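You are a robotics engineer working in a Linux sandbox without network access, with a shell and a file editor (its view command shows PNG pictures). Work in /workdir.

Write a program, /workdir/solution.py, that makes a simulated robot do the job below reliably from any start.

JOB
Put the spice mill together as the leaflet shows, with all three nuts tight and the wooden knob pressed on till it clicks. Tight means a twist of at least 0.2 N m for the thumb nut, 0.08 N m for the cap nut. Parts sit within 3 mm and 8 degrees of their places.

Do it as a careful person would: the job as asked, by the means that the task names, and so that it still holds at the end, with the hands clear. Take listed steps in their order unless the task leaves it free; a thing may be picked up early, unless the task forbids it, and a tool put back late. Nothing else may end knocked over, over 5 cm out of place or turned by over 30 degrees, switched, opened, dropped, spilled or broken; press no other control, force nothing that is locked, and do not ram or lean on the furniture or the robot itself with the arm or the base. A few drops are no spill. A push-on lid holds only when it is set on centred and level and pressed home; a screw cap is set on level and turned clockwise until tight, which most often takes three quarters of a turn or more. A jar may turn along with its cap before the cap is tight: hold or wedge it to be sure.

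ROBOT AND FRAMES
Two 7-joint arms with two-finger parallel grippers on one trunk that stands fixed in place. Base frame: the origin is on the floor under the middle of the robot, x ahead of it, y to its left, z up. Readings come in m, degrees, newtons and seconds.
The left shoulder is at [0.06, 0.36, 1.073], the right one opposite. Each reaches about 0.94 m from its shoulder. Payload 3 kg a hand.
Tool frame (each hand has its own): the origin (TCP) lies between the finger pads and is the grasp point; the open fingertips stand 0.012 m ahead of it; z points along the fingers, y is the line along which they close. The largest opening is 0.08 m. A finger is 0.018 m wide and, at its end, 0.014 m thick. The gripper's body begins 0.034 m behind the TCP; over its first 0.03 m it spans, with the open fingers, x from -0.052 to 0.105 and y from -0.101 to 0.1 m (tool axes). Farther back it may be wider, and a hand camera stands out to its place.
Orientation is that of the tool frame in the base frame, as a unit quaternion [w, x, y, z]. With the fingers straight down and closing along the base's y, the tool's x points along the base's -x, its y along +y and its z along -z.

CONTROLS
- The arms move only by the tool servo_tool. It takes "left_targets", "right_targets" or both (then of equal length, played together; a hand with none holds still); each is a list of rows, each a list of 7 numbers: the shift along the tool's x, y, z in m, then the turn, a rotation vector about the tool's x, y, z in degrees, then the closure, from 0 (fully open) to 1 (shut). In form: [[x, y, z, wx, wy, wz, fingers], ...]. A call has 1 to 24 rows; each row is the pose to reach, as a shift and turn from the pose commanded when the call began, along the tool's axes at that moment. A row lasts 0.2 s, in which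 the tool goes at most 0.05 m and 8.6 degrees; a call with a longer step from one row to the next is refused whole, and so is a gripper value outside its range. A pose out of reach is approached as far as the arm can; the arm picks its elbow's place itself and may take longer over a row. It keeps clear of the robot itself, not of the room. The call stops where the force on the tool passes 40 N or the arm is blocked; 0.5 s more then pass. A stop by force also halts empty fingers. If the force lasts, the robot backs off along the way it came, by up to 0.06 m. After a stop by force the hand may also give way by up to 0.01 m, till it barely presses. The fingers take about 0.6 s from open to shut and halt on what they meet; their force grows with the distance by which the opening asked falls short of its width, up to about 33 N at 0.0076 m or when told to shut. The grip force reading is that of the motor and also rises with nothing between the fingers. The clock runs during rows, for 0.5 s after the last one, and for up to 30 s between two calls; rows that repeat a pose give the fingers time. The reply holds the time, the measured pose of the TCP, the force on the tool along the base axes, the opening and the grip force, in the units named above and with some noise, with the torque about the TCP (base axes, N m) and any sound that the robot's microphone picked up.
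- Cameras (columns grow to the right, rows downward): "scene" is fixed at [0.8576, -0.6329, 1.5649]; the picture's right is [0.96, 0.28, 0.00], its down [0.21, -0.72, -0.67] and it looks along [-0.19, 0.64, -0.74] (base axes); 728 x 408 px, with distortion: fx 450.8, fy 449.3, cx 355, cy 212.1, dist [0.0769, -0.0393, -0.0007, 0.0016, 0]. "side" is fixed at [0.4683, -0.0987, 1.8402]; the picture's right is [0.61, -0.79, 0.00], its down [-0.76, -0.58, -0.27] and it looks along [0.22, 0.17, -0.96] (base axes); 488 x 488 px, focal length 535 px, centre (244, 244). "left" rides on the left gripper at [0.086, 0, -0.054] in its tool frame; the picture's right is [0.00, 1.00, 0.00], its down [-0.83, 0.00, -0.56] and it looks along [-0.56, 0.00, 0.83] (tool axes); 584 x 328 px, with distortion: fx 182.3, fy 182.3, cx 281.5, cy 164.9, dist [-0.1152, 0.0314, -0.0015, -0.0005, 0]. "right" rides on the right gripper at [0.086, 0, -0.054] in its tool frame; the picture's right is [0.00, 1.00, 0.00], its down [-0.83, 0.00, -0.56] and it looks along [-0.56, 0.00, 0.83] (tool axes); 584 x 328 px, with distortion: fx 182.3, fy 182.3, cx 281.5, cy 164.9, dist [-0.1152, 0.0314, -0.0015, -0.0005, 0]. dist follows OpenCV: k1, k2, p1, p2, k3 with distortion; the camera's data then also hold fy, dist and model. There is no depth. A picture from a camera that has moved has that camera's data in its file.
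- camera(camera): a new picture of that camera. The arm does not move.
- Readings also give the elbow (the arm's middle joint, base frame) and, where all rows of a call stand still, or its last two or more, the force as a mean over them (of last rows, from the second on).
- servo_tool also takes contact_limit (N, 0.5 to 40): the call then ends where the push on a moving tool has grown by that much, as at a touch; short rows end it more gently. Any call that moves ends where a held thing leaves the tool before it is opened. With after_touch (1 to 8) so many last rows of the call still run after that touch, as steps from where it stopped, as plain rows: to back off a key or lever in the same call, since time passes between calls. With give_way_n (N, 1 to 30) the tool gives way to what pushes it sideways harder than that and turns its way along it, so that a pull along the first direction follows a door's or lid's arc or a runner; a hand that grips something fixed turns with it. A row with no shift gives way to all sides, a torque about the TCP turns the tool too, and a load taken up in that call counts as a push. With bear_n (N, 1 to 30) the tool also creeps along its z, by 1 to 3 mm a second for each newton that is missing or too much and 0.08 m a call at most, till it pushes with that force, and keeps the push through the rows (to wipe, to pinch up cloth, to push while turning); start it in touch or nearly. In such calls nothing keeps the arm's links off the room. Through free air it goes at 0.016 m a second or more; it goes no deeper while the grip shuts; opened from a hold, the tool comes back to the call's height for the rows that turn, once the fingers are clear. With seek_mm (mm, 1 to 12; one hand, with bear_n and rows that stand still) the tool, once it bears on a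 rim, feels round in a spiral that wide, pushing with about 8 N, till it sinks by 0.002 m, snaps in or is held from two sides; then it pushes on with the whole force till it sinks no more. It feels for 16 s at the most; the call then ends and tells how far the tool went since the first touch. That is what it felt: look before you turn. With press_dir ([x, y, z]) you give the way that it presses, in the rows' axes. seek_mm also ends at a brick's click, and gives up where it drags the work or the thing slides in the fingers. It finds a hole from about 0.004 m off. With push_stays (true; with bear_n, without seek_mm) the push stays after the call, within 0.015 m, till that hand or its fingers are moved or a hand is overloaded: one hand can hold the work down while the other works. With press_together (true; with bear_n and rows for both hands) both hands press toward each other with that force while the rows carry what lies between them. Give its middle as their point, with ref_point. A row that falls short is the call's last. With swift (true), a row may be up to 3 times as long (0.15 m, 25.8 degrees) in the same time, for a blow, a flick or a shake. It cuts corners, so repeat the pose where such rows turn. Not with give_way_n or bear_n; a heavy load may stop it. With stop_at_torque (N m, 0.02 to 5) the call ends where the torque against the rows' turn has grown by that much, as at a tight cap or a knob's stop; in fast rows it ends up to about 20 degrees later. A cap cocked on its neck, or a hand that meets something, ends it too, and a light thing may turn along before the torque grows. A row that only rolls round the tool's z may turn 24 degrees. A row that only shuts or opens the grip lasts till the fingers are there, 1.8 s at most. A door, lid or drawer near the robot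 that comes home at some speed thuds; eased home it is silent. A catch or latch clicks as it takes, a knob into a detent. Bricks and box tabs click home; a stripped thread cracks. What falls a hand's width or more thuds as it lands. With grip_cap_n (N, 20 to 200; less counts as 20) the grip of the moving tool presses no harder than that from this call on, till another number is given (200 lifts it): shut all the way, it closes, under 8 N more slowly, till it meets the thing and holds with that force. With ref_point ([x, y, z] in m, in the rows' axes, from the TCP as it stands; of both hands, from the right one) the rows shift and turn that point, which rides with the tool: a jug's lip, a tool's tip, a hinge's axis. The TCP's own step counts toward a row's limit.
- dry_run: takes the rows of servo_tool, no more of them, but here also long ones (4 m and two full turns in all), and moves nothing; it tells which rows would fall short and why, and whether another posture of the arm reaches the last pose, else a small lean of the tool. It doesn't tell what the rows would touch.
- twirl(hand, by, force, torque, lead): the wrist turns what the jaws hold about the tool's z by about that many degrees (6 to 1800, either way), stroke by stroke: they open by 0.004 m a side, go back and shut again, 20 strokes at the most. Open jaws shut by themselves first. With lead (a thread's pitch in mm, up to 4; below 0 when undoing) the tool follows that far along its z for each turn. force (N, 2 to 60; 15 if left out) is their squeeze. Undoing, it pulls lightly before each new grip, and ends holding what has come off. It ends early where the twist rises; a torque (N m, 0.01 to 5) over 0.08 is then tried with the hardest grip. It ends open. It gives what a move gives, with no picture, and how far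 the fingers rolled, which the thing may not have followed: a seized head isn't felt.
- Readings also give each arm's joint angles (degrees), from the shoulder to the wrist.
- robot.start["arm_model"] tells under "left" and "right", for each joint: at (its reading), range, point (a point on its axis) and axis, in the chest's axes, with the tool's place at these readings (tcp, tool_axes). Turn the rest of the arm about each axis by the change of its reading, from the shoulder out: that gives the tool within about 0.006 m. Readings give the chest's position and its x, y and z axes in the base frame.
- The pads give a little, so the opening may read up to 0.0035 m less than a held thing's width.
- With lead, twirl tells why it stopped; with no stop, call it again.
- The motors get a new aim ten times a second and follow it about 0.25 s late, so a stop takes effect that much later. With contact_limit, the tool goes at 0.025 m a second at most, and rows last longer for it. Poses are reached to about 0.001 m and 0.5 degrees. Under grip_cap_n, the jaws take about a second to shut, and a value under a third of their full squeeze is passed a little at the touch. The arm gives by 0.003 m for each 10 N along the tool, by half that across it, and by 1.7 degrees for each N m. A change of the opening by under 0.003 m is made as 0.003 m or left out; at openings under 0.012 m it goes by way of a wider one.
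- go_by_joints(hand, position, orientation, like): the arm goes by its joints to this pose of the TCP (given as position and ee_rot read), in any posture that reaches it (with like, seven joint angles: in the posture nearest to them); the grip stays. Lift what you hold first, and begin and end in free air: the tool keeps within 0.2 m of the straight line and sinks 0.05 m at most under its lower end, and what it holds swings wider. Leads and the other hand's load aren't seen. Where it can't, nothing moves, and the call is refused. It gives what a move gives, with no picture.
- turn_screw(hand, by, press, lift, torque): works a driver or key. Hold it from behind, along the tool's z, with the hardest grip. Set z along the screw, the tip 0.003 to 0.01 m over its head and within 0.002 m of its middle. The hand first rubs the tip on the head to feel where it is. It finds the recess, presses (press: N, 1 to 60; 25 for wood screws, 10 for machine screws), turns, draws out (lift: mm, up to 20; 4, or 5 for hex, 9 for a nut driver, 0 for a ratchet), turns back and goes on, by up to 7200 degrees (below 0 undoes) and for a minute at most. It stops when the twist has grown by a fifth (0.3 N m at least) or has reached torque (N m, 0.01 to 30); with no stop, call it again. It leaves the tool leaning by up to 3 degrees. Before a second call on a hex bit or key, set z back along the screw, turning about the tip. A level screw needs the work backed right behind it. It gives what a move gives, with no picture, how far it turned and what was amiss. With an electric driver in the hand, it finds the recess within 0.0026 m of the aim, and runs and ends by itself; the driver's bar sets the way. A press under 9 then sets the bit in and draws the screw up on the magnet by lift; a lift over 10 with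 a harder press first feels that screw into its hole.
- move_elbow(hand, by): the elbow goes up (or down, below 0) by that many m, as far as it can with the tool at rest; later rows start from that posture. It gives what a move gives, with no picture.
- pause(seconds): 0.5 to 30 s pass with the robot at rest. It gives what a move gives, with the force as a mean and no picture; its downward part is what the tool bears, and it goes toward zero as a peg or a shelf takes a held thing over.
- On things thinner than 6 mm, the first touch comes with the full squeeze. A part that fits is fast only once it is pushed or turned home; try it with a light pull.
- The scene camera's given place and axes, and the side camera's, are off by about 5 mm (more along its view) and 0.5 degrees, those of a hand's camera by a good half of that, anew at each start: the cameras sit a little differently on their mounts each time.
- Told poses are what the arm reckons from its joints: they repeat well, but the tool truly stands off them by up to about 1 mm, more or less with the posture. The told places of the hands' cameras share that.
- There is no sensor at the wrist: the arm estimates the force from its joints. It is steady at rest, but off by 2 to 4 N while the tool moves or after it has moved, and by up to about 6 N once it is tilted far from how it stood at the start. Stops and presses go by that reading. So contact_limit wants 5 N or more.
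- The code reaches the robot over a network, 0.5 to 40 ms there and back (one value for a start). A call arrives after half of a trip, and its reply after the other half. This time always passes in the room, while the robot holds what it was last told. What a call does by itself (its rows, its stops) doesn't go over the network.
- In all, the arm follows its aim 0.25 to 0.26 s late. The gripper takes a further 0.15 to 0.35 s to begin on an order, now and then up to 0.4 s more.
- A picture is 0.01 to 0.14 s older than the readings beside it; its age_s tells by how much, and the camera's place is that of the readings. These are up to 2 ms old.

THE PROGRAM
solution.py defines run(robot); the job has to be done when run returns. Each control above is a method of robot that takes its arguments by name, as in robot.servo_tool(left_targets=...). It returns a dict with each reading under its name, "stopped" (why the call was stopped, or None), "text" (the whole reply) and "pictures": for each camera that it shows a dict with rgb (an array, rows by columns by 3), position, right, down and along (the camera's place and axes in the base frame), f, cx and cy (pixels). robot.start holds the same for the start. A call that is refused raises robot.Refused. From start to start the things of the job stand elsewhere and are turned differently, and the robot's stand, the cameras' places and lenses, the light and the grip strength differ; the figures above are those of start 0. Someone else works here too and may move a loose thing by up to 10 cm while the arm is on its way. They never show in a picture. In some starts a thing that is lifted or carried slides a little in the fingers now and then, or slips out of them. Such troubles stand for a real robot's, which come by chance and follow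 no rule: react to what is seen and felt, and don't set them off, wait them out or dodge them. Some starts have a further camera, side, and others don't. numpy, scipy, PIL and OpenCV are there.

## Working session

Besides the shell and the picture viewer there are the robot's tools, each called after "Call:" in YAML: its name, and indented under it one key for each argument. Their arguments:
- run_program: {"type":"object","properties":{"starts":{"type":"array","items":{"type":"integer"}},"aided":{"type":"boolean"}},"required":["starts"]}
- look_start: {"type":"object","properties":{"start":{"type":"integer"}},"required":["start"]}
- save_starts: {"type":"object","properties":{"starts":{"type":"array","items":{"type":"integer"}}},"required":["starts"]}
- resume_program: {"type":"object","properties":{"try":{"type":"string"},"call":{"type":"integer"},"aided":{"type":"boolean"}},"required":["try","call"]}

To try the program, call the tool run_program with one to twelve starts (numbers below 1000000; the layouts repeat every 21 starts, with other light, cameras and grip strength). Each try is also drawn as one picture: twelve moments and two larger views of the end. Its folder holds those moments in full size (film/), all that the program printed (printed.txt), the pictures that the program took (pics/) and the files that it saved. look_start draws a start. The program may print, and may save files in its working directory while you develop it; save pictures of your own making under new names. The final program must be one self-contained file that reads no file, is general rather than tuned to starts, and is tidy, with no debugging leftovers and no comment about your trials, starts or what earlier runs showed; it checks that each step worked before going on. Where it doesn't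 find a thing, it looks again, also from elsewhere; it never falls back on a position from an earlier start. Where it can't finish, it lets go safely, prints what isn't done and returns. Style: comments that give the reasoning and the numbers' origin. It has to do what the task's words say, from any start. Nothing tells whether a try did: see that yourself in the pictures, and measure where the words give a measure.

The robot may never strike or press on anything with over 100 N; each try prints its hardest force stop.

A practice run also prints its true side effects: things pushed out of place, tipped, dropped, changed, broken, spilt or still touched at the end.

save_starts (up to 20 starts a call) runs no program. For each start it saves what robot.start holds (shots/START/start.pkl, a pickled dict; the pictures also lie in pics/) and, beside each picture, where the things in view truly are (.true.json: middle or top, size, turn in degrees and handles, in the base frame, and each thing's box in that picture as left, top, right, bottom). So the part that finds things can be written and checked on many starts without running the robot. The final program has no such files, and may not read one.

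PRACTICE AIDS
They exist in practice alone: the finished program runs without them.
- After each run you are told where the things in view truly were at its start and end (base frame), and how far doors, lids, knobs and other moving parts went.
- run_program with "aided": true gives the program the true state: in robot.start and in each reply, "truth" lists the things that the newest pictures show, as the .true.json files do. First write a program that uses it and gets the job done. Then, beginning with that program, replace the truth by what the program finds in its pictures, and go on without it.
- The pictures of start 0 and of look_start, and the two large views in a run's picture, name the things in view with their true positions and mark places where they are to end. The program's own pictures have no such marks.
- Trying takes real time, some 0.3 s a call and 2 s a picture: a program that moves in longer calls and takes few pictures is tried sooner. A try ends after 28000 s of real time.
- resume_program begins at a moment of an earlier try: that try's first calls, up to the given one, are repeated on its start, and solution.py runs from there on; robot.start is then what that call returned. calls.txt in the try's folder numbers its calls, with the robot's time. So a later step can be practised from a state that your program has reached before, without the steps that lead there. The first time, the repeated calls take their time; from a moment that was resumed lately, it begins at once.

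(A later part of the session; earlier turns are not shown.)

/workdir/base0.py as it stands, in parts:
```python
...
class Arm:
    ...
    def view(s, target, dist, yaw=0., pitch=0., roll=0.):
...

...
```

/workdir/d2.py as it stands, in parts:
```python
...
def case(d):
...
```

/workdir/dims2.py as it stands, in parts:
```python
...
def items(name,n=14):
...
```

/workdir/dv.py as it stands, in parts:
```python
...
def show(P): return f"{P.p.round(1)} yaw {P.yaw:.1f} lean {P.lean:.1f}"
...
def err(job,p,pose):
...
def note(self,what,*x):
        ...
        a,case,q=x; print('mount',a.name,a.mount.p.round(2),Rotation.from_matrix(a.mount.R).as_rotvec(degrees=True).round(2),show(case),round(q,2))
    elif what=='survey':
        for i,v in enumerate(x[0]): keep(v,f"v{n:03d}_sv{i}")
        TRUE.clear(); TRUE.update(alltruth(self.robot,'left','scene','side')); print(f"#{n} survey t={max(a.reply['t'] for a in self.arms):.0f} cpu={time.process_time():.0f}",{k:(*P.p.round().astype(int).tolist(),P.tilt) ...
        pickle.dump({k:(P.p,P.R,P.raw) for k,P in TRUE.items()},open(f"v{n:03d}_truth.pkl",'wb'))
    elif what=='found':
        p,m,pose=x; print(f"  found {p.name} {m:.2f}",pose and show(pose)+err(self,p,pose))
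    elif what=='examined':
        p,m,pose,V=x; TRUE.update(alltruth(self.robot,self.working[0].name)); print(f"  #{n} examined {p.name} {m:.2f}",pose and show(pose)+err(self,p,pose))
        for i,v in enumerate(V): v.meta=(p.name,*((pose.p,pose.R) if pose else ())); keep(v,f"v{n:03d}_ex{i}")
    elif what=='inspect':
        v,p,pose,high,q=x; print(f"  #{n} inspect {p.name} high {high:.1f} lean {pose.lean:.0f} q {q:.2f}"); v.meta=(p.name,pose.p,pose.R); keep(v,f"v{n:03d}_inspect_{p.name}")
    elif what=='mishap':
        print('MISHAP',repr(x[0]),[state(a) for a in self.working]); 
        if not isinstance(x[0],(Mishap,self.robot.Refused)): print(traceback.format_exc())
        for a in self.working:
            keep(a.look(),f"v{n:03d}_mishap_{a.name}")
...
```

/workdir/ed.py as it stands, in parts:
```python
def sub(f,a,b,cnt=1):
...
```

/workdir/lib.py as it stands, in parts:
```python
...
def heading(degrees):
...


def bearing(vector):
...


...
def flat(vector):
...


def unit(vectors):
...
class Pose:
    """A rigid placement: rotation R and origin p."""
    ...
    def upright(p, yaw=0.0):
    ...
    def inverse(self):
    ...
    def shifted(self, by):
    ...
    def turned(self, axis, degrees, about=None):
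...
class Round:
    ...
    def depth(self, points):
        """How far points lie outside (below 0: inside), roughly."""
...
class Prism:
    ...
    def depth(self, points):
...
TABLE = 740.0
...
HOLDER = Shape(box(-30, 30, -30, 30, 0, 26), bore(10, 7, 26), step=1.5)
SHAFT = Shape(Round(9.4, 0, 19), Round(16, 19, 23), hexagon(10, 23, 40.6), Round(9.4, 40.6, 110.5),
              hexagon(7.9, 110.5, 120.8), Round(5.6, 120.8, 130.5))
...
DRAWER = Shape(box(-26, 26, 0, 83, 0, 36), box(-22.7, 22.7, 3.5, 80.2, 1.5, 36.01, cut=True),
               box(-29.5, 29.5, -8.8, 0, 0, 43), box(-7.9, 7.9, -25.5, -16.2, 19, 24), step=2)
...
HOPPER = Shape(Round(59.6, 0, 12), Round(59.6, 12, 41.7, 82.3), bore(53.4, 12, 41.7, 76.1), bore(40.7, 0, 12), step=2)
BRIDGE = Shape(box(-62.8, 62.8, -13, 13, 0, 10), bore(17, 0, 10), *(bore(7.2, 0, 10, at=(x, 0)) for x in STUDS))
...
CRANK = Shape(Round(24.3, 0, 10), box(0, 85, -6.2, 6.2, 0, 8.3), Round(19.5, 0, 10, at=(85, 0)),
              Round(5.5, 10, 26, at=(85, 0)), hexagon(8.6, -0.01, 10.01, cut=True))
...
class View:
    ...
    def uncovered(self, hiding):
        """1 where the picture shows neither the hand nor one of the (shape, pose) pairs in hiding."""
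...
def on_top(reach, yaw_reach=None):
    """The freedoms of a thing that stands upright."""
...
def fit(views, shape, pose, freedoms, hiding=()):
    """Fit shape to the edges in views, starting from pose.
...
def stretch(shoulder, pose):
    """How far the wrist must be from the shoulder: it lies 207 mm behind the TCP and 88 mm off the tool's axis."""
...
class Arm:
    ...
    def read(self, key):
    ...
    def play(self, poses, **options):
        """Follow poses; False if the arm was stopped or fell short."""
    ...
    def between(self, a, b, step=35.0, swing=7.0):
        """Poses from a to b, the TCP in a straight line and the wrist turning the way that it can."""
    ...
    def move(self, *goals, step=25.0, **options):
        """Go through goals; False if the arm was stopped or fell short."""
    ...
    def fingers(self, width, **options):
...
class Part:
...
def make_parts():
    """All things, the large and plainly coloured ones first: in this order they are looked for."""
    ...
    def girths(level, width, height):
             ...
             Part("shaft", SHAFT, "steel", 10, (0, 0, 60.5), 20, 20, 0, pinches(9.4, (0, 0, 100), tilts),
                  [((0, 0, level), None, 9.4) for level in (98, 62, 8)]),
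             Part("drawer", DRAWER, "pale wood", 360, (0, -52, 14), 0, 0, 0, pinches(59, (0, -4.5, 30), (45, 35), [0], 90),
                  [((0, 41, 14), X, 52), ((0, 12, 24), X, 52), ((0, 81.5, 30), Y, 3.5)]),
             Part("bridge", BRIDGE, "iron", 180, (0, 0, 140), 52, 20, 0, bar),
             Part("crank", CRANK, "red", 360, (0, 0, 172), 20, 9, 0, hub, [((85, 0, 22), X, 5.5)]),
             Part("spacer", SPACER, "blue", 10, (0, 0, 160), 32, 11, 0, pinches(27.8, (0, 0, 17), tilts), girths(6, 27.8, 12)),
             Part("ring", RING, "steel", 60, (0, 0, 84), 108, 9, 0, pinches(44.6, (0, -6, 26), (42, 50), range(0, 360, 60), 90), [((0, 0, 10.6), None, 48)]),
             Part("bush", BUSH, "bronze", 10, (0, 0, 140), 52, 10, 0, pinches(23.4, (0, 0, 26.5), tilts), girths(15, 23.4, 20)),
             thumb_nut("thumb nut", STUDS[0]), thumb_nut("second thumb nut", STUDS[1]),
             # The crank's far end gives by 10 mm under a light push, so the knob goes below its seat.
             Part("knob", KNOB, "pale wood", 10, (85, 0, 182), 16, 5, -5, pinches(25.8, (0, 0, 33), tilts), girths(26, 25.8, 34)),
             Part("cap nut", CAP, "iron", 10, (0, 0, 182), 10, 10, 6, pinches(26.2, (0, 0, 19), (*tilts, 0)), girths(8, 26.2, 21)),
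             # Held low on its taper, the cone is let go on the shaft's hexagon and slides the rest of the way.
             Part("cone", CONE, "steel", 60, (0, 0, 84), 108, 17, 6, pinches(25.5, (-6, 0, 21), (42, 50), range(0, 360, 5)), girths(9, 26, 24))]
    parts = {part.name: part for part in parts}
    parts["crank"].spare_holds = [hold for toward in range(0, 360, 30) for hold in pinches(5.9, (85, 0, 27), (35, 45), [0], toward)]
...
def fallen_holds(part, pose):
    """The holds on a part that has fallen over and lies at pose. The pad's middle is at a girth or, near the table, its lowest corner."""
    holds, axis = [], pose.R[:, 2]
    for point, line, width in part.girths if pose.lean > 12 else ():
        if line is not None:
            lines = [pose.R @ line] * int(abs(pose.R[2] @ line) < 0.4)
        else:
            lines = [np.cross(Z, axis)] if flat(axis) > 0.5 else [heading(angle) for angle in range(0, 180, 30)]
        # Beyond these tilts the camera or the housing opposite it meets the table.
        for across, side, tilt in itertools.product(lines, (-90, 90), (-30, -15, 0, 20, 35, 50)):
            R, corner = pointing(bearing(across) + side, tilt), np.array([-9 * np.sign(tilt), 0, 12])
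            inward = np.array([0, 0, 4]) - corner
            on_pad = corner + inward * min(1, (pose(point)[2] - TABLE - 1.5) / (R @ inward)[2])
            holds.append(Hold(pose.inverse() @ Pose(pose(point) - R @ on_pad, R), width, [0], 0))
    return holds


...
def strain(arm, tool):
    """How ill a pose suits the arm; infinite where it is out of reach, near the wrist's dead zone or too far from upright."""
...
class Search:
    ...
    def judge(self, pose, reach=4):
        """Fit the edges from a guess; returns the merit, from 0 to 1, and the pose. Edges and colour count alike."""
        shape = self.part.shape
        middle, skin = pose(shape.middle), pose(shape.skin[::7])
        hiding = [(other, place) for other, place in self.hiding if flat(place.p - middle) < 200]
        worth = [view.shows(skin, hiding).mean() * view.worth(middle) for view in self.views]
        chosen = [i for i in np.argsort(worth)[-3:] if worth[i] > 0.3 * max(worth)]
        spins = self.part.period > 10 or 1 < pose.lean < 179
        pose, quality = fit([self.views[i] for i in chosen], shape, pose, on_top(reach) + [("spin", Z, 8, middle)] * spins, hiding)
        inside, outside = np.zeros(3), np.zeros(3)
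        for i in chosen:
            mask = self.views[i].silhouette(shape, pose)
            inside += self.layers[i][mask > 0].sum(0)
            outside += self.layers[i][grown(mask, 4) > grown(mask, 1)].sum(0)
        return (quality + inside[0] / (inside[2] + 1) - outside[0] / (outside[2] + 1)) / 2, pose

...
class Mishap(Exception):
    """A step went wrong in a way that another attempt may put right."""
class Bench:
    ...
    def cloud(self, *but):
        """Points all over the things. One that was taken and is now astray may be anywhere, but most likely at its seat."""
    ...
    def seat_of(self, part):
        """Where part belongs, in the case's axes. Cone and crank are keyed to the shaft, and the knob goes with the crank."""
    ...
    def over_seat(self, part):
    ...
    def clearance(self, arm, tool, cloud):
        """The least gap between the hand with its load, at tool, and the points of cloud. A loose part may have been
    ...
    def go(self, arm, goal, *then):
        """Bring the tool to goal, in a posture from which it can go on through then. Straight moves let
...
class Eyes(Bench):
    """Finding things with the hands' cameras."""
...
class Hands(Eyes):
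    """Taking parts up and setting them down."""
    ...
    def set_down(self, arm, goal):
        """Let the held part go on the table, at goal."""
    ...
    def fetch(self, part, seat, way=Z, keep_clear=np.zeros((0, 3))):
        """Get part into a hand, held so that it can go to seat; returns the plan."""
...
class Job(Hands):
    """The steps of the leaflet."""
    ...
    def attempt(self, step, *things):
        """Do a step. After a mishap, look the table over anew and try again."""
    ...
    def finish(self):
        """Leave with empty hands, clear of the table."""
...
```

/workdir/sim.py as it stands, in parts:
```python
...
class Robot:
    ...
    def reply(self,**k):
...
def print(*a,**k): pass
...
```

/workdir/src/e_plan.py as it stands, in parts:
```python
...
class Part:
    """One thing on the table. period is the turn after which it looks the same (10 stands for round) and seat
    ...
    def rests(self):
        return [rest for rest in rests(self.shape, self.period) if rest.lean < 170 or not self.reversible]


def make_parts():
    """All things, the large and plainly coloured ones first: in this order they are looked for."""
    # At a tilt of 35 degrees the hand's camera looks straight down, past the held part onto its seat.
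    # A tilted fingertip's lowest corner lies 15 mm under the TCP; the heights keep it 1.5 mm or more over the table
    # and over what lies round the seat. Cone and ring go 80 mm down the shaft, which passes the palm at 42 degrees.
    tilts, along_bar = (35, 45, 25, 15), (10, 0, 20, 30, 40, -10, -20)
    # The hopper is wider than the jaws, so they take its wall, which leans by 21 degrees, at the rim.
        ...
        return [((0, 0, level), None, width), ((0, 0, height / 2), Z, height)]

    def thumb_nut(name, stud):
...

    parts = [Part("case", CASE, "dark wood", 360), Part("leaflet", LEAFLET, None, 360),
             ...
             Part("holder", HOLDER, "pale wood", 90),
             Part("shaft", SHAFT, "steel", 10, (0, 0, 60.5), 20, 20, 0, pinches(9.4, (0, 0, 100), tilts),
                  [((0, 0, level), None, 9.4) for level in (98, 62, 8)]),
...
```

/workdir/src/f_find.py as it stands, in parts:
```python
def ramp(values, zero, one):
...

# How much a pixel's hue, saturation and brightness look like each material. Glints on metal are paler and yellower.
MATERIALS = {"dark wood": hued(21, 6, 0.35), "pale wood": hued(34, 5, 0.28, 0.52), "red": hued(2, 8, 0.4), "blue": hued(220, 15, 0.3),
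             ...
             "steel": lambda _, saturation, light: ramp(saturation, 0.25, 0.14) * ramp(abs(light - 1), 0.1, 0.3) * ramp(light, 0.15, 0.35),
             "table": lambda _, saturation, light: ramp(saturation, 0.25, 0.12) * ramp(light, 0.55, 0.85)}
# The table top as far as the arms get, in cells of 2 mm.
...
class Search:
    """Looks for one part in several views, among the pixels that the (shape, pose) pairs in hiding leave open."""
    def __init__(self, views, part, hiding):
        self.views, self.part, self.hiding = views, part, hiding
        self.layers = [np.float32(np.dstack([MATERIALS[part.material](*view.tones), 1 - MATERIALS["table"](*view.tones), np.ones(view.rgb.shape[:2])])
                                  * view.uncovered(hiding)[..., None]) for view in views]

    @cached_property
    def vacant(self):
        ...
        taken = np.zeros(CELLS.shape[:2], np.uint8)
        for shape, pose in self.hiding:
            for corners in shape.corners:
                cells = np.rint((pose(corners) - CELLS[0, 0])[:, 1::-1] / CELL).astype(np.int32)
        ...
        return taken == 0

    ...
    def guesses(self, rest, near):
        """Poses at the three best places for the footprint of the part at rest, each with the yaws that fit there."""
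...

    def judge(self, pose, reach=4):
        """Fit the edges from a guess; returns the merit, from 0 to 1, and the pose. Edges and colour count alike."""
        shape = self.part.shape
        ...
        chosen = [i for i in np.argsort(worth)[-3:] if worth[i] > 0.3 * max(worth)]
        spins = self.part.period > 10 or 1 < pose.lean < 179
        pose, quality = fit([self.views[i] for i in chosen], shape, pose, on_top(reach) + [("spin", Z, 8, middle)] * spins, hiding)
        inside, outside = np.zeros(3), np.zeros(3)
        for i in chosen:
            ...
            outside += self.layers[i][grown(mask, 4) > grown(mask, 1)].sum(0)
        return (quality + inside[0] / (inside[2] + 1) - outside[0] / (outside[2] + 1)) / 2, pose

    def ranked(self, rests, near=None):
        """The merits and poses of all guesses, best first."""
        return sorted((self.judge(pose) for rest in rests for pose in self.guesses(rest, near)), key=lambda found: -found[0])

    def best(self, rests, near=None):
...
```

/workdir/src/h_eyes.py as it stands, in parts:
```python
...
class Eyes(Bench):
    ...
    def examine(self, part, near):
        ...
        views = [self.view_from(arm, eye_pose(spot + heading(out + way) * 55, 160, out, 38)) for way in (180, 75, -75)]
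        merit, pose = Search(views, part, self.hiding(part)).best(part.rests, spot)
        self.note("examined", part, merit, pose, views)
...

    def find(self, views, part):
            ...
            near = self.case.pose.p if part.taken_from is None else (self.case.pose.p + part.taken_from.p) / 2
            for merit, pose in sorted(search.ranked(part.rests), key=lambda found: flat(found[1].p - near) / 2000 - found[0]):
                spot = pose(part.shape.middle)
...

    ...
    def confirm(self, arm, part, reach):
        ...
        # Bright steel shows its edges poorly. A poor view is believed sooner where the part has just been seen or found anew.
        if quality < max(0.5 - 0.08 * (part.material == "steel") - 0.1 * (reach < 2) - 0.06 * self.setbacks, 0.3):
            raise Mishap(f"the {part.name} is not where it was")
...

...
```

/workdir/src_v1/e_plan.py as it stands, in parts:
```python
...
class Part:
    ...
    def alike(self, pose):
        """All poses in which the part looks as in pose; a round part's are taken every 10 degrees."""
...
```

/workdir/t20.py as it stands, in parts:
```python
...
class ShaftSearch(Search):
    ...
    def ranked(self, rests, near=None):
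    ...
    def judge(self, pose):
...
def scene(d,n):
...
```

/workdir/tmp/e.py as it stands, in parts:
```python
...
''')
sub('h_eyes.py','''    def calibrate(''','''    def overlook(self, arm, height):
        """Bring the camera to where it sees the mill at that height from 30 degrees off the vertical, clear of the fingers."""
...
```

View /workdir/o.png

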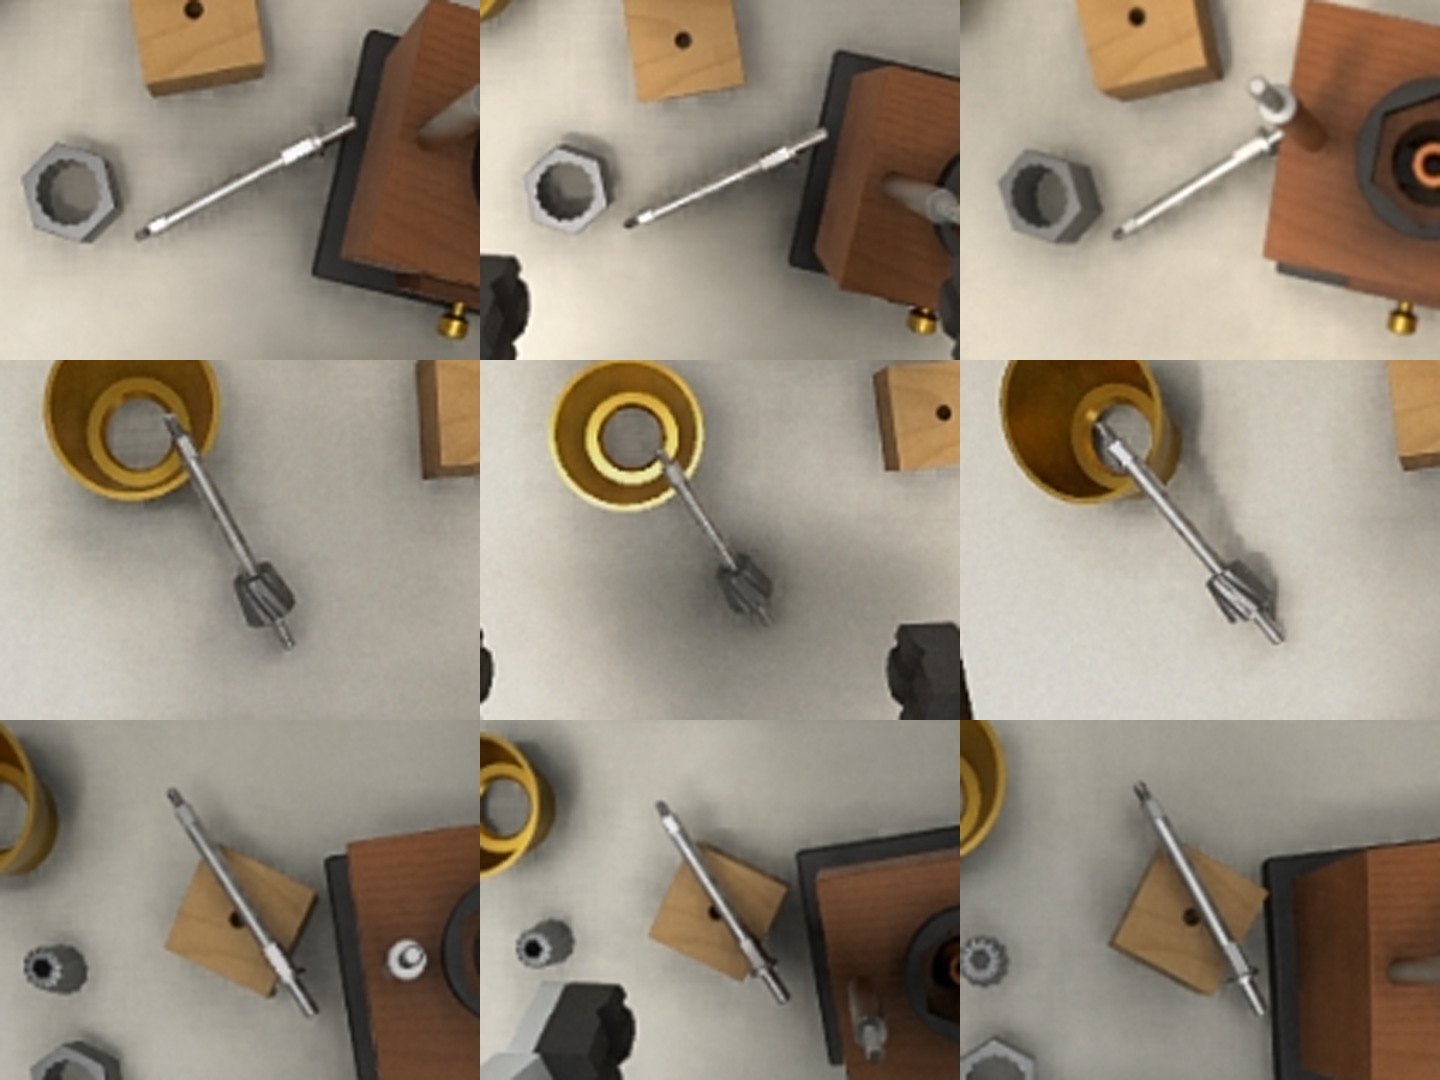

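```bash
cd /workdir && cat t17.py; python t17.py 2>&1 | cut -c1-220 | tail -40; cat sim.py | head -150
```

```text
import glob,re,sys
n=0
for d in sorted(glob.glob('runs/03*')):
    try: L=open(d+'/log.txt').read().splitlines()
    except: continue
    picks=0; g='t=0 p=[0]'
    for i,l in enumerate(L):
        if 'grasped' in l: g=l; picks+=1
        if l.startswith('MISHAP') and ('w=0.0' in l or 'left the tool' in l):
            t0=float(re.search(r't=(\d+)',g)[1]); m=re.search(r't=(\d+) p=\[([^\]]*)\]',l)
            tr=[x for x in L[i+1:i+4] if 'truth' in x]; sv=next((x for x in L[i+1:i+12] if 'survey' in x),'')
            print(d[5:],'pick',picks,'dt',float(m[1])-t0,'from',re.sub(r'\s+',' ',re.search(r'p=\[([^\]]*)\]',g)[1]),'at',re.sub(r'\s+',' ',m[2]),'|',re.sub(r'\s+',' ',tr[0][10:]) if tr else '',sv[sv.find('{'):])
031_start4 pick 5 dt 6.0 from 635.1 338.7 766.3 at 716.7 138.6 986.8 | ring [662. 222. 738.] tilt 78 | in case [-187.2 -55.3 -2. ] -145 {'ring': (668, 216, 740, 90)}
031_start4 pick 6 dt 3.0 from 665.5 216.3 764.7 at 665.3 216.8 832.2 | ring [669. 217. 740.] tilt 90 | in case [-180.8 -49.6 0. ] 110 {'ring': (669, 217, 740, 90)}
031_start4 pick 9 dt 4.0 from 902.8 266.8 778.8 at 902.3 266.7 897.2 | hopper [914. 268. 740.] tilt 0 | in case [-175.4 200.6 0. ] -25 {'ring': (758, 52, 824, 180)}
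031_start4 pick 20 dt 3.0 from 678. -99. 757.1 at 678.2 -99. 882.5 | crank [701.8 -59.6 740. ] tilt 0 | in case [ 96.5 -78. 0. ] -96 {}
033_start21 pick 5 dt 5.0 from 911.4 377.4 779.4 at 844.2 269.9 998.8 | hopper [666. 479. 739.] tilt 145 | in case [-362.9 -178.3 -1. ] 154 {'hopper': (691, 532, 740, 180)}
033_start40 pick 5 dt 3.0 from 686.5 313.7 766.  at 687. 314.5 860.2 | ring [605. 293. 740.] tilt 180 | in case [-260.8 -37.3 0. ] 0 {'ring': (605, 293, 740, 180)}
033_start41 pick 5 dt 3.0 from 645.9 156.7 760.6 at 645.8 156.3 866.2 | cone [651. 160. 740.] tilt 0 | in case [ -54.5 -134.5 0. ] 55 {}
033_start41 pick 7 dt 1.0 from 632.1 374.5 765.9 at 632.6 374.1 789.4 | ring [638. 381. 740.] tilt 0 | in case [-265.4 -191.2 0. ] 3 {}
033_start41 pick 11 dt 1.0 from  692.5 -104.2 766.  at  692.6 -104. 791.  | bush [ 695. -103. 740.] tilt 0 | in case [198.8 -42.8 0. ] -16 {}
034_start49 pick 7 dt 4.0 from 783.3 -60.4 766.9 at 758.2 -50.9 822.5 | bush [776. -55. 739.] tilt 17 | in case [150. -12. -1.] 29 {}
034_start49 pick 8 dt 8.0 from  825.7 -130.5 757.2 at 628.3 212. 882.1 | bridge [631. 241. 740.] tilt 2 | in case [-146. -157. 0.] -5 {}
034_start49 pick 14 dt 4.0 from 608.5 35.2 756.1 at 608.2 35.8 868.1 | crank [607.4 59.4 740. ] tilt 0 | in case [ 35.6 -180.6 0. ] 16 {}
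034_start56 pick 10 dt 1.0 from  728.3 -142.8 758.8 at  728.6 -142.4 783.7 | thumb nut [ 723. -145. 740.] tilt 0 | in case [194.5 -0.4 0. ] 18 {}
034_start57 pick 4 dt 4.0 from 679.5 345.2 766.1 at 678.4 345.6 963.8 | ring [680. 330. 740.] tilt 1 | in case [-243.1 72.3 0. ] -56 {}
034_start59 pick 6 dt 1.0 from  838.3 -153.1 756.7 at  838.6 -153. 781.6 | bridge [ 839. -126. 740.] tilt 0 | in case [186.6 95. 0. ] 4 {}
035_start64 pick 9 dt 4.0 from  718.7 -202.5 758.5 at  719.9 -202.5 989.1 | thumb nut [ 683. -225. 740.] tilt 179 | in case [301.8 -65.3 0. ] 47 {'thumb nut': (683, -225, 740, 180)}
035_start67 pick 5 dt 3.0 from 635.8 338.1 765.5 at 635.7 337.9 874.4 | ring [597. 321. 740.] tilt 0 | in case [-299.5 -97.1 0. ] -47 {}
035_start67 pick 12 dt 2.0 from 690. 174.2 766.9 at 689.7 175. 792.  | bush [685. 124. 740.] tilt 179 | in case [-87.8 -55.7 0. ] -125 {'bush': (685, 124, 740, 180)}
035_start68 pick 1 dt 2.0 from 587.9 -26.8 756.9 at 587.4 -27.4 811.1 | crank [571.8 -18.9 740. ] tilt 0 | in case [ -10.7 -188.2 0. ] 41 {}
035_start68 pick 5 dt 5.0 from 780.6 334.9 761.  at 781.2 334.3 995.5 | cone [788. 337. 744.] tilt 0 | in case [-223.5 169.8 4. ] -39 {}
035_start74 pick 2 dt 5.0 from 855.8 183.8 847.5 at  788.3 61.3 1023.1 | shaft [803. 96. 823.] tilt 7 | in case [-63.7 16.1 83. ] 14 {'shaft': (776, 162, 734, 97)}
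035_start79 pick 9 dt 3.0 from 618.1 177.1 756.8 at 618. 176.9 864.9 | bridge [644. 176. 740.] tilt 0 | in case [-144.3 -45.8 0. ] 58 {}
# offline kinematic sim: real planning and sequencing, perfect-ish perception
import sys,types,glob,time,pickle,traceback,os
os.environ['OMP_NUM_THREADS']='1'; os.environ['OPENBLAS_NUM_THREADS']='1'
exec(open('lib.py').read())
LAY=pickle.load(open('layouts.pkl','rb')); LF=pickle.load(open('leaflets.pkl','rb'))
START=pickle.load(open('shots/0/start.pkl','rb')); START={k:v for k,v in START.items() if k!='pictures'}
PARTS=make_parts()
def show(P): return f"({P.p[0]:.0f},{P.p[1]:.0f}) y{P.yaw:.0f}"+(f" lean{P.lean:.0f}" if P.lean>5 else '')
def foot(n,P): return P(PARTS[n].shape.skin[::3])[:,:2]
def gapto(W,n,P):
    oth=np.vstack([foot(m,Q) for m,Q in W.items() if m!=n and m!='shaft'])
    return cKDTree(oth).query(foot(n,P))[0].min()
def layout(s,rng):
    if s<21:
        L=LAY[s]; W={n:Pose.upright([v[0],v[1],TABLE],v[2]) for n,v in L.items()}
        W.setdefault('holder',W['shaft']); W['leaflet']=Pose(*LF.get(s,LF[6]))
    else:
        W={'leaflet':Pose(*LF[rng.choice(list(LF))])}
        for n in ['case','shaft','drawer','hopper','bridge','crank','ring','cone','bush','spacer','thumb nut','second thumb nut','cap nut','knob']:
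            a=np.array([LAY[k][n] for k in LAY]); m='holder' if n=='shaft' else n
            for k in range(3000):
                v=rng.uniform(a.min(0),a.max(0)); P=Pose.upright([v[0],v[1],TABLE],v[2])
                if n=='case' and gapto(W,m,P)>8 or gapto(W,m,P)>22-k/200: break
            W[m]=P
    W['shaft']=W['holder'].shifted(Z*7); return W
class Refused(Exception): pass
class Robot:
    Refused=Refused
    def __init__(self,W,log):
        self.start=START; self.W=W; self.log=log; self.P={}; self.w={'left':80,'right':80}; self.att={}; self.t=0; self.hits=set()
        for n in self.w:
            w,x,y,z=START[n+'_ee_rot']; self.P[n]=Pose(np.array(START[n+'_position'])*1000,Rotation.from_quat([x,y,z,w]).as_matrix())
    def reply(self,**k):
        r={'stopped':None,'t':self.t,'heard':'snap',**k}
        for n,P in self.P.items():
            x,y,z,w=Rotation.from_matrix(P.R).as_quat()
            r.update({n+'_position':P.p/1000,n+'_ee_rot':[w,x,y,z],n+'_gripper_width':self.w[n]/1000,n+'_joint angles':[0,20,0,90,0,50,0]})
        return r
    def servo_tool(self,left_targets=None,right_targets=None,**o):
        n='left' if left_targets else 'right'; rows=left_targets or right_targets; P0=self.P[n]; sh=np.array([60,360*(1 if n=='left' else -1),1073.])
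        self.t+=0.5+0.2*len(rows)
        for r in rows:
            P=P0@Pose(np.array(r[:3])*1000,Rotation.from_rotvec(r[3:6],degrees=True).as_matrix())
            if stretch(sh,P)>722: self.log.append(f'<short {traceback.extract_stack()[-7].name}>'); return self.reply(**{'out of reach':1})
            self.P[n]=P
        if n in self.att:
            m,H=self.att[n]; new=self.P[n]@H
            if m=='case': self.move_case(new)
            else: self.W[m]=new
        want=80*(1-rows[-1][6])
        if n in self.att and want>self.w[n]+1: self.drop(self.att.pop(n)[0]); self.w[n]=want
        elif n not in self.att:
            self.w[n]=want
            fn=[f.name for f in traceback.extract_stack()]
            if want<1 and 'fingers' in fn and ('pick' in fn or fn[-4]=='draw_case' or fn[-4]=='aim'):
                m=self.job.target if 'pick' in fn else 'case' if fn[-4]=='draw_case' else 'crank'
                self.att[n]=(m,self.P[n].inverse()@self.W[m]); self.w[n]=self.job.tw if 'pick' in fn else 30 if m=='case' else 5
        if 'rake' in [f.name for f in traceback.extract_stack()][-9:] and o.get('contact_limit') and self.P[n].p[2]<TABLE+25:
            B=self.W['bridge']; out=B.R[:,1]*np.sign(B.R[0,1]); over=(self.P[n].p-B.p)@out-18
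            if -200<over<0: self.W['bridge']=B.shifted(out*over)
        return self.reply()
    def move_case(self,new):
        new=Pose.upright([*new.p[:2],TABLE],new.yaw); self.W['case']=new
    def drop(self,m):
        P=self.W[m]; part=PARTS[m]
        if m=='case': return
        if P(part.shape.points)[:,2].min()<TABLE+12 and not (m in('shaft','drawer') and P.p[2]>TABLE+5 and P.lean<5):
            best=max(((rest,k) for rest in part.rests for k in range(0,360,part.period)),key=lambda o:max((o[0].R[2]@turn(Z,o[1])*s)@P.R[2] for s in (1,-1)[:1+part.reversible]))[0]
            yaw=P.yaw if best.lean<5 else bearing(P.R[:,2])-bearing(best.R[:,2]) if best.lean<175 else 0
            self.W[m]=Pose.upright([*P(part.shape.middle)[:2],TABLE],yaw)@best
    def dry_run(self,**k): return {}
    def pause(self,seconds): return self.reply()
    def go_by_joints(self,hand,position,orientation,like=None):
        w,x,y,z=orientation; self.P[hand]=Pose(np.array(position)*1000,Rotation.from_quat([x,y,z,w]).as_matrix()); return self.reply()
    def twirl(self,hand,by,**k): return self.reply(**{'fingers rolled':2300,'stopped':'torque asked'})
class Sim(Job):
    def noisy(self,n,s=0.6,a=1.0):
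        P=self.robot.W[n]; return P.shifted([*self.rng.normal(0,s,2),0]).turned(Z,self.rng.normal(0,a)*(PARTS[n].period>10))
    def note(self,what,*x):
        L=self.robot.log
        if what=='plan' and x[1] is None and self.verbose: L.append(f'[no plan {x[0].name} {show(x[0].pose)}]')
        if what=='plan' and x[1] is not None and x[1].cost>11: L.append(f'[{x[0].name} cost {x[1].cost:.0f}]')
        if what=='mishap':
            L.append(f'!{x[0]}')
            if not isinstance(x[0],Mishap): L.append(traceback.format_exc())
            elif self.setbacks>=2 or self.verbose>1: pickle.dump({n:(P.p,P.R) for n,P in self.robot.W.items()},open(f'tmp/fail_{self.tag}.pkl','wb')); raise KeyboardInterrupt
        if what=='way': L.append(f'(way {x[0].name} {x[1]} {x[2]} c{x[3]:.0f}/{x[4]:.0f})')
        if what=='draw': L.append(f'(draw {flat(x[1]):.0f})')
    def survey(self):
        for n,p in self.parts.items():
            if not p.seated: p.pose=self.noisy(n,0.6,15 if n=='cone' else 1) if n!='leaflet' else self.robot.W[n]; p.astray=False
        self.ground=self.ground or self.find_ground()
    def find_ground(self): return Delaunay(self.cloud(self.parts["leaflet"])[::20, :2])
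    def examine(self,part,near): part.pose=self.noisy(part.name); part.astray=False
    def confirm(self,arm,part,reach):
        if part.seated: return
        if flat(self.robot.W[part.name].p-part.pose.p)>max(reach,3)+6: raise Mishap(f'{part.name} moved')
        part.pose=self.noisy(part.name,0.3,0.3)
    def see_case(self,view,reach=3,hiding=()): self.move_case(self.noisy('case',0.2,0.1))
    def see_crank(self,*a): self.turn_crank(Pose.upright(self.parts['crank'].pose.p,self.robot.W['crank'].yaw))
    def sight(self,arm): pass
    def gauge(self,*a): pass
    def inspect(self,arm,part,least):
        self.overlook(arm,part.seat.p[2]); part.pose=Pose.upright((self.case.pose@self.seat_of(part)).p,part.pose.yaw); part.seated=True; self.robot.W[part.name]=part.pose
    def set_aside(self,part,*a,**k):
        b=part.pose; r=Job.set_aside(self,part,*a,**k); self.robot.log.append(f'({part.name}>{show(part.pose) if r else None})'); return r
    def pick(self,part,plan):
        self.target,self.tw=part.name,plan.width; W=self.robot.W; rng=self.rng
        if part.name in self.shove:
            self.shove.remove(part.name); n='holder' if part.name=='shaft' else part.name
            for _ in range(200):
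                P=W[n].shifted(heading(rng.uniform(0,360))*rng.uniform(30,100)).turned(Z,rng.normal(0,3))
                f=foot(n,P)
                if gapto(W,n,P)>10 and f[:,0].min()>560 and -410<f[:,1].min() and f[:,1].max()<540 and max(stretch(a.shoulder,Pose(P.p,pointing(0,35))) for a in self.arms)>0:
                    self.robot.log.append(f'<{n} {show(W[n])} shoved {show(P)}>'); W[n]=P
                    if n=='holder': W['shaft']=P.shifted(Z*7)
                    break
        return Job.pick(self,part,plan)
Arm.look=lambda s:None
def one(s,seed,shoves,verbose=0,W=None):
    rng=np.random.default_rng([s,seed]); log=[]; W=W or layout(s,rng); rb=Robot(W,log); job=Sim(rb); rb.job=job; job.rng=rng; job.verbose=verbose; job.tag=f'{s}_{seed}'
    job.shove=list(rng.choice([n for n in PARTS if PARTS[n].holds],shoves,replace=False)); t0=time.time(); ok='FAIL'
    try:
        for st in job.steps():
            if not job.attempt(*st[1:]): break
        else: ok='ok'
    except KeyboardInterrupt: ok=f'FAIL at {st[0]}'
    return f"{s}/{seed} {ok} {time.time()-t0:.0f}s "+' '.join(log)
_p=print
def print(*a,**k): pass
if __name__=='__main__':
    seed,shoves=int(sys.argv[1]),int(sys.argv[2])
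    for s in sys.argv[3:]: _p(one(int(s),seed,shoves,int(os.environ.get('V',0))),flush=True)
```

```bash
cd /workdir && cp -r src src_035 && cat ed.py && cat > t22.py <<'EOF'
exec(open('lib.py').read())
for n,p in make_parts().items():
    if p.holds: print(n,[(round(r.lean),r.R[:,0].round(1).tolist(),round(r(p.shape.middle)[2],1)) for r in p.rests])
EOF
python t22.py
```

```text
def sub(f,a,b,cnt=1):
    f='src/'+f if not f.startswith(('dv','y','src')) else f
    s=open(f).read(); assert a in s,(f,a); open(f,'w').write(s.replace(a,b,cnt))
def between(f,a,b,new):
    f='src/'+f if not f.startswith(('dv','y','src')) else f
    s=open(f).read(); i=s.index(a); j=s.index(b,i+1) if b else len(s); open(f,'w').write(s[:i]+new+s[j:])
hopper [(0, [1.0, 0.0, 0.0], np.float64(17.5)), (74, [0.3, 0.0, -1.0], np.float64(33.5)), (180, [-1.0, 0.0, -0.0], np.float64(24.2))]
shaft [(92, [-0.0, 0.0, -1.0], np.float64(6.8))]
drawer [(0, [1.0, 0.0, 0.0], np.float64(18.0)), (90, [0.0, 0.0, -1.0], np.float64(29.5)), (90, [0.0, -1.0, -0.0], np.float64(59.9)), (90, [-0.0, -0.0, 1.0], np.float64(29.5)), (175, [-0.0, -1.0, -0.0], np.float64(23.1))]
bridge [(0, [1.0, 0.0, 0.0], np.float64(5.0)), (90, [0.0, -1.0, -0.0], np.float64(13.0))]
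crank [(0, [1.0, 0.0, 0.0], np.float64(4.9)), (90, [0.0, -1.0, -0.0], np.float64(12.1)), (90, [-0.0, 1.0, 0.0], np.float64(12.1)), (170, [1.0, -0.0, 0.2], np.float64(14.3))]
spacer [(0, [1.0, 0.0, 0.0], np.float64(6.0)), (90, [0.0, 0.0, -1.0], np.float64(13.9))]
ring [(0, [1.0, 0.0, 0.0], np.float64(10.8)), (90, [0.0, 0.0, -1.0], np.float64(22.3))]
bush [(0, [1.0, 0.0, 0.0], np.float64(12.7)), (68, [0.4, 0.0, -0.9], np.float64(12.0)), (90, [0.0, 0.0, -1.0], np.float64(11.9)), (180, [-1.0, 0.0, -0.0], np.float64(7.4))]
thumb nut [(0, [1.0, 0.0, 0.0], np.float64(9.0)), (90, [0.0, 0.0, -1.0], np.float64(13.4)), (180, [-1.0, 0.0, -0.0], np.float64(6.0))]
second thumb nut [(0, [1.0, 0.0, 0.0], np.float64(9.0)), (90, [0.0, 0.0, -1.0], np.float64(13.4)), (180, [-1.0, 0.0, -0.0], np.float64(6.0))]
knob [(0, [1.0, 0.0, 0.0], np.float64(19.0)), (81, [0.2, 0.0, -1.0], np.float64(12.4)), (180, [-1.0, 0.0, -0.0], np.float64(15.0))]
cap nut [(0, [1.0, 0.0, 0.0], np.float64(9.7)), (90, [0.0, 0.0, -1.0], np.float64(13.1)), (180, [-1.0, 0.0, -0.0], np.float64(11.3))]
cone [(0, [1.0, 0.0, 0.0], np.float64(10.3)), (100, [-0.2, 0.0, -1.0], np.float64(12.5)), (180, [-1.0, 0.0, -0.0], np.float64(13.7))]
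```

```bash
cd /workdir && cat > e_.py <<'EOF'
exec(open('ed.py').read())
sub('f_find.py','''# How much a pixel's hue''','''def rod(_, saturation, light):
    """Polished steel up to 11 pixels wide is as pale as the table, but has streaks lighter and darker than both its sides."""
    grey, disc = np.log(light + 0.1), cv2.getStructuringElement(cv2.MORPH_ELLIPSE, (11, 11))
    streaks = cv2.morphologyEx(grey, cv2.MORPH_CLOSE, disc) - cv2.morphologyEx(grey, cv2.MORPH_OPEN, disc)
    return ramp(streaks, 0.1, 0.35) * ramp(saturation, 0.3, 0.18)


# How much a pixel's hue''')
sub('f_find.py','''             "table": lambda''','''             "rod": rod, "table": lambda''')
sub('f_find.py','''        self.views, self.part, self.hiding = views, part, hiding
''','''        self.views, self.part, self.hiding = views, part, hiding
        # The shaft may lie across things, and shows well on wood and brass.
        self.masked = [(shape, pose) for shape, pose in hiding if part.shape is not SHAFT or shape not in (HOLDER, DRAWER, HOPPER)]
''')
sub('f_find.py','* view.uncovered(hiding)[..., None]) for view in views]','* view.uncovered(self.masked)[..., None]) for view in views]')
sub('f_find.py','for shape, pose in self.hiding:\n            for corners','for shape, pose in self.masked:\n            for corners')
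sub('f_find.py','''    def judge(self, pose, reach=4):
        """Fit the edges from a guess; returns the merit, from 0 to 1, and the pose. Edges and colour count alike."""''','''    def judge(self, pose, propped=False):
        """Fit the edges from a guess; returns the merit, from 0 to 1, and the pose. Edges and colour count alike.
        A propped part's height and slope are fitted too, which has to be worth 0.05 of merit."""''')
sub('f_find.py','''        spins = self.part.period > 10 or 1 < pose.lean < 179
        pose, quality = fit([self.views[i] for i in chosen], shape, pose, on_top(reach) + [("spin", Z, 8, middle)] * spins, hiding)
''','''        views, spins = [self.views[i] for i in chosen], self.part.period > 10 or 1 < pose.lean < 179
        pose, quality = fit(views, shape, pose, on_top(4) + [("spin", Z, 8, middle)] * spins, hiding)
        if propped:
            along = pose.R[:, np.argmax(shape.high - shape.low)]
            side = unit(np.cross(Z, along))
            pose, quality = fit(views, shape, pose, [("slide", along, 8), ("slide", side, 0), ("spin", Z, 0, middle),
                                                     ("slide", Z, 5), ("spin", side, 4, middle)], hiding)
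''')
sub('f_find.py','(outside[2] + 1)) / 2, pose','(outside[2] + 1)) / 2 - 0.05 * propped, pose')
sub('f_find.py','''        return sorted((self.judge(pose) for rest in rests for pose in self.guesses(rest, near)), key=lambda found: -found[0])''',
'''        return sorted((self.judge(pose, rest in self.part.props) for rest in rests for pose in self.guesses(rest, near)), key=lambda found: -found[0])''')
sub('e_plan.py','''if rest.lean < 170 or not self.reversible]
''','''if rest.lean < 170 or not self.reversible]

    @cached_property
    def props(self):
        """How a long part may come to lie on its neighbours: with one end raised, or level on something as high as the holder."""
        sloping = [self.rests[0].turned(Y, slope) for slope in (-22, -14, -7, 7, 14, 22)]
        props = [pose.shifted(-Z * pose(self.shape.points)[:, 2].min()) for pose in sloping] + [self.rests[0].shifted(Z * 25)]
        return props if self.shape in (SHAFT, BRIDGE, CRANK) else []
''')
sub('e_plan.py','Part("shaft", SHAFT, "steel"','Part("shaft", SHAFT, "rod"')
sub('h_eyes.py','(part.material == "steel")','(part.material in ("steel", "rod"))')
sub('h_eyes.py','.best(part.rests, spot)','.best(part.rests + part.props, spot)')
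sub('h_eyes.py','search.ranked(part.rests)','search.ranked(part.rests + part.props[-1:])')
EOF
python e_.py && ./mk.sh && cat > t23.py <<'EOF'
exec(open('t20.py').read().split("if __name__")[0])
for d,n in [a.split(':') for a in sys.argv[1:]]:
    views,hid,T=scene('runs/'+d,n); t0=time.time(); p=PARTS['shaft']
    print(d,n,T['shaft'][2]['centre'],T['shaft'][2]['tilt'],T['shaft'][2]['yaw'])
    S=Search(views,p,hid)
    for R in (p.rests+p.props[-1:],p.rests+p.props):
      for q,P in S.ranked(R)[:5]: print('  ',round(q,2),P([0,0,65]).round(1),round(P.lean,1),round(bearing(P.R[:,2])))
      print(time.time()-t0)
EOF
python t23.py 035_start74:044 035_start74:066 033_start24:101 034_start54:170
```

```text
035_start74 044 [0.776, 0.162, 0.751] 97 116.0
   0.59 [777.5 162.8 746.5] 92.0 116
   0.46 [776.7 167.1 746.5] 92.0 -68
   0.46 [772.5 166.1 746.5] 92.0 116
   0.46 [778.8 163.  746.5] 92.0 -68
   0.39 [776.8 165.7 764.9] 86.4 117
3.8388924598693848
   0.59 [777.5 162.8 746.5] 92.0 116
   0.54 [778.  163.6 751.3] 100.6 117
   0.49 [778.1 163.8 752. ] 101.3 117
   0.48 [778.1 163.8 751.9] 101.2 117
   0.48 [778.1 163.8 751.9] 101.1 117
20.2704176902771
035_start74 066 [0.776, 0.162, 0.751] 97 116.0
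   0.54 [775.6 161.2 746.5] 92.0 114
   0.5 [775.9 162.7 746.5] 92.0 -66
   0.47 [771.3 169.7 746.5] 92.0 115
   0.41 [772.7 161.3 768. ] 93.9 116
   0.38 [773.6 161.5 769.4] 96.5 118
4.067586421966553
   0.58 [777.2 162.5 748.3] 96.3 116
   0.58 [777.2 162.5 748.3] 96.3 116
   0.54 [775.6 161.2 746.5] 92.0 114
   0.5 [775.9 162.7 746.5] 92.0 -66
   0.48 [778.2 163.5 752.2] 100.4 117
22.7847261428833
033_start24 101 [0.785, 0.343, 0.77] 66 -45.0
   0.42 [786.9 350.3 771.6] 88.6 31
   0.36 [ 912.  -420.1  779.2] 89.9 -90
   0.36 [788.9 346.5 764.9] 96.0 -138
   0.36 [ 914.  -440.5  773.2] 87.2 -91
   0.34 [ 914.3 -431.5  771.8] 95.9 88
3.7086992263793945
   0.48 [784.4 348.8 765.6] 64.5 28
   0.42 [786.9 350.3 771.6] 88.6 31
   0.41 [787.  341.9 769.4] 113.6 -142
   0.41 [ 915.3 -435.   769.5] 110.9 -83
   0.4 [ 914.3 -433.6  772.5] 68.1 98
19.358190774917603
034_start54 170 [0.784, 0.219, 0.771] 90 -58.0
   0.45 [784.5 217.5 772.1] 93.5 -149
   0.45 [781.9 222.1 770.9] 90.9 29
   0.4 [731.9 178.4 769.4] 89.8 -136
   0.4 [727.8 178.1 767.6] 87.7 38
   0.34 [726.1 181.  770. ] 95.1 -143
4.374741077423096
   0.53 [785.  219.9 761.1] 80.3 33
   0.51 [781.2 219.8 761.8] 105.5 35
   0.45 [784.5 217.5 772.1] 93.5 -149
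   0.45 [785.7 219.  765.6] 71.9 -147
   0.45 [781.9 222.1 770.9] 90.9 29
18.98867416381836
```

```bash
cd /workdir && cat > e_.py <<'EOF'
exec(open('ed.py').read())
sub('f_find.py','''        A propped part's height and slope are fitted too, which has to be worth 0.05 of merit."""''','''        A propped part's height and slope are fitted too. That costs some merit, and more if it sinks into what bears it."""''')
sub('f_find.py','''                                                     ("slide", Z, 5), ("spin", side, 4, middle)], hiding)
''','''                                                     ("slide", Z, 5), ("spin", side, 4, middle)], hiding)
            skin = pose(shape.skin)
            quality -= 0.08 - min(0, skin[:, 2].min() - TABLE, *(other.depth(place.inverse()(skin)).min() for other, place in hiding)) / 20
''')
sub('f_find.py',' / 2 - 0.05 * propped, pose',' / 2, pose')
sub('e_plan.py','for angle in range(0, 180, 30)]','for angle in range(0, 180, 15)]')
sub('e_plan.py','girths(15, 23.4, 20))','[*girths(15, 23.4, 20), ((0, 0, 4), None, 15.5)])')
sub('dv.py','''print(f"  #{n} examined {p.name} {m:.2f}",pose and show(pose)+err(self,p,pose))''','''print(f"  #{n} examined {p.name} {m:.2f}",pose and show(pose)+err2(p,pose))''')
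sub('dv.py','def note(self','''def err2(p,pose):
    c=pose((p.shape.low+p.shape.high)/2); G=min((TRUE[k] for k in TRUE if k.endswith(p.name.replace('second ',''))),key=lambda G:flat(G.p-c),default=None)
    return '' if G is None else f"[err {(c-np.array(G.raw['centre'])*1000).round(1)} tilt {G.tilt}]"
def note(self''')
EOF
python e_.py && ./mk.sh && python t23.py 035_start74:044 034_start54:170 | cut -c1-100
cat > y5.py <<'EOF'

import os
START=int(os.getcwd().split('start')[-1]) if 'start' in os.getcwd() else -1
RNG=np.random.default_rng(START); DROP=set()
class GiveUp(BaseException): pass
_pick=Hands.pick
def pick(self,part,plan):
    ok=_pick(self,part,plan)
    if ok and part.name in DROP and not self.over_seat.__func__(self,type('P',(),dict(entry=part.entry,pose=plan.arm.pose@plan.arm.held,shape=part.shape,seat=part.seat))):
        DROP.discard(part.name); arm=plan.arm
        up=arm.pose.shifted(Z*(RNG.uniform(40,150)+(40 if part.name=='shaft' else 0)))
        while stretch(arm.shoulder,up)>690: up=up.shifted(-5*heading(bearing(up.p-arm.shoulder)))
        up=up.shifted((np.clip(up.p,[650,-300,0],[850,400,2000])-up.p))
        arm.move(arm.pose.shifted(Z*(up.p[2]-arm.pose.p[2]))); cloud=self.cloud(part)
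        while self.clearance(arm,up,cloud)<20 and up.p[2]<1050: up=up.shifted(Z*10)
        self.go(arm,up)
        for _ in range(40):
            tilt=180-up.lean; spin=RNG.choice([-1,1])*RNG.uniform(25,70); end=up.turned(up.R[:,1],spin)
            step=heading(RNG.uniform(0,360))*RNG.uniform(3,14)
            if strain(arm,end)<8 and min(self.clearance(arm,end.shifted(step*k),cloud) for k in (0,2,5))>15: break
        else: end=up; step=step*0
        arm.move(end); arm.closure=0.0
        arm.play([end.shifted(step*k) for k in range(1,6)]); arm.fingers(0)
        print('DROPPED',part.name,'from',end.p.round(),round(spin)); raise Mishap('forced drop')
    return ok
Hands.pick=pick
_survey=Eyes.survey
def survey(self):
    if self.setbacks>LIMIT: raise GiveUp()
    _survey(self)
Eyes.survey=survey; LIMIT=3
def try_fetch(job,part):
    plan=job.fetch(part,(job.case.pose@job.seat_of(part)).shifted(Z*part.short))
    job.set_down(plan.arm,part.taken_from); part.pose=Pose.upright(part.pose.p,part.pose.yaw)
def run(robot):
    AIDED[0]='truth' in robot.start; job=Job(robot); out=[]
    job.attempt(job.draw_case)
    others=[n for n,p in job.parts.items() if p.holds and n not in('shaft','drawer')]
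    for name in (['drawer'] if RNG.random()<0.4 else [])+['shaft']+list(RNG.choice(others,NDROP,replace=False)):
        part=job.parts[name]; DROP.add(name); t0=max(a.reply['t'] for a in job.arms); print('=====',name)
        try:
            if name=='shaft': ok=job.attempt(job.mount,part)
            elif name=='drawer': ok=job.attempt(job.slide_in,part) and job.attempt(job.push_home,part)
            else: ok=job.attempt(lambda:try_fetch(job,part))
        except GiveUp: ok=False
        except Exception: print(traceback.format_exc()); ok=False
        out.append(f"{name}:{'ok' if ok else 'FAIL'}{job.setbacks}"); print('RESULT',out[-1]); DROP.clear()
        if not ok:
            job.setbacks=0; job.finish()
            if part.pose is None: part.seated=True
            else: part.astray=False; part.seated=True
    job.finish(); builtins.print(' '.join(out))
NDROP=4
EOF
cat lib.py dv.py y5.py > solution.py
```

```text
035_start74 044 [0.776, 0.162, 0.751] 97 116.0
   0.59 [777.5 162.8 746.5] 92.0 116
   0.46 [776.7 167.1 746.5] 92.0 -68
   0.46 [772.5 166.1 746.5] 92.0 116
   0.46 [778.8 163.  746.5] 92.0 -68
   0.4 [776.8 165.7 764.9] 86.4 117
3.6861073970794678
   0.59 [777.5 162.8 746.5] 92.0 116
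   0.46 [776.7 167.1 746.5] 92.0 -68
   0.46 [778.  163.6 751.3] 100.6 117
   0.46 [772.5 166.1 746.5] 92.0 116
   0.46 [778.8 163.  746.5] 92.0 -68
19.14133310317993
034_start54 170 [0.784, 0.219, 0.771] 90 -58.0
   0.46 [781.9 222.1 770.9] 90.9 29
   0.45 [784.5 217.5 772.1] 93.5 -149
   0.35 [727.8 178.1 767.6] 87.7 38
   0.35 [726.1 181.  770. ] 95.1 -143
   0.33 [868.8 523.5 746.5] 92.0 0
3.7970130443573
   0.46 [781.9 222.1 770.9] 90.9 29
   0.45 [784.5 217.5 772.1] 93.5 -149
   0.35 [727.8 178.1 767.6] 87.7 38
   0.35 [726.1 181.  770. ] 95.1 -143
   0.33 [868.8 523.5 746.5] 92.0 0
16.90002202987671
```

```bash
cd /workdir && cat > e_.py <<'EOF'
exec(open('ed.py').read())
between('f_find.py','''            skin = pose(shape.skin)
''','        inside, outside','''        if self.part.astray:
            skin = pose(shape.skin)
            sunk = -min(0, skin[:, 2].min() - TABLE, *(other.depth(place.inverse()(skin)).min() for other, place in hiding))
            quality -= 0.06 * propped + max(sunk - 2, 0) / 20
''')
sub('f_find.py','''That costs some merit, and more if it sinks into what bears it.''','''That costs a little merit, and to sink into a neighbour more.''')
EOF
python e_.py && ./mk.sh && cat lib.py dv.py y5.py > solution.py && python -c "
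import ast;ast.parse(open('solution.py').read())"
```

```text
(no output)
```

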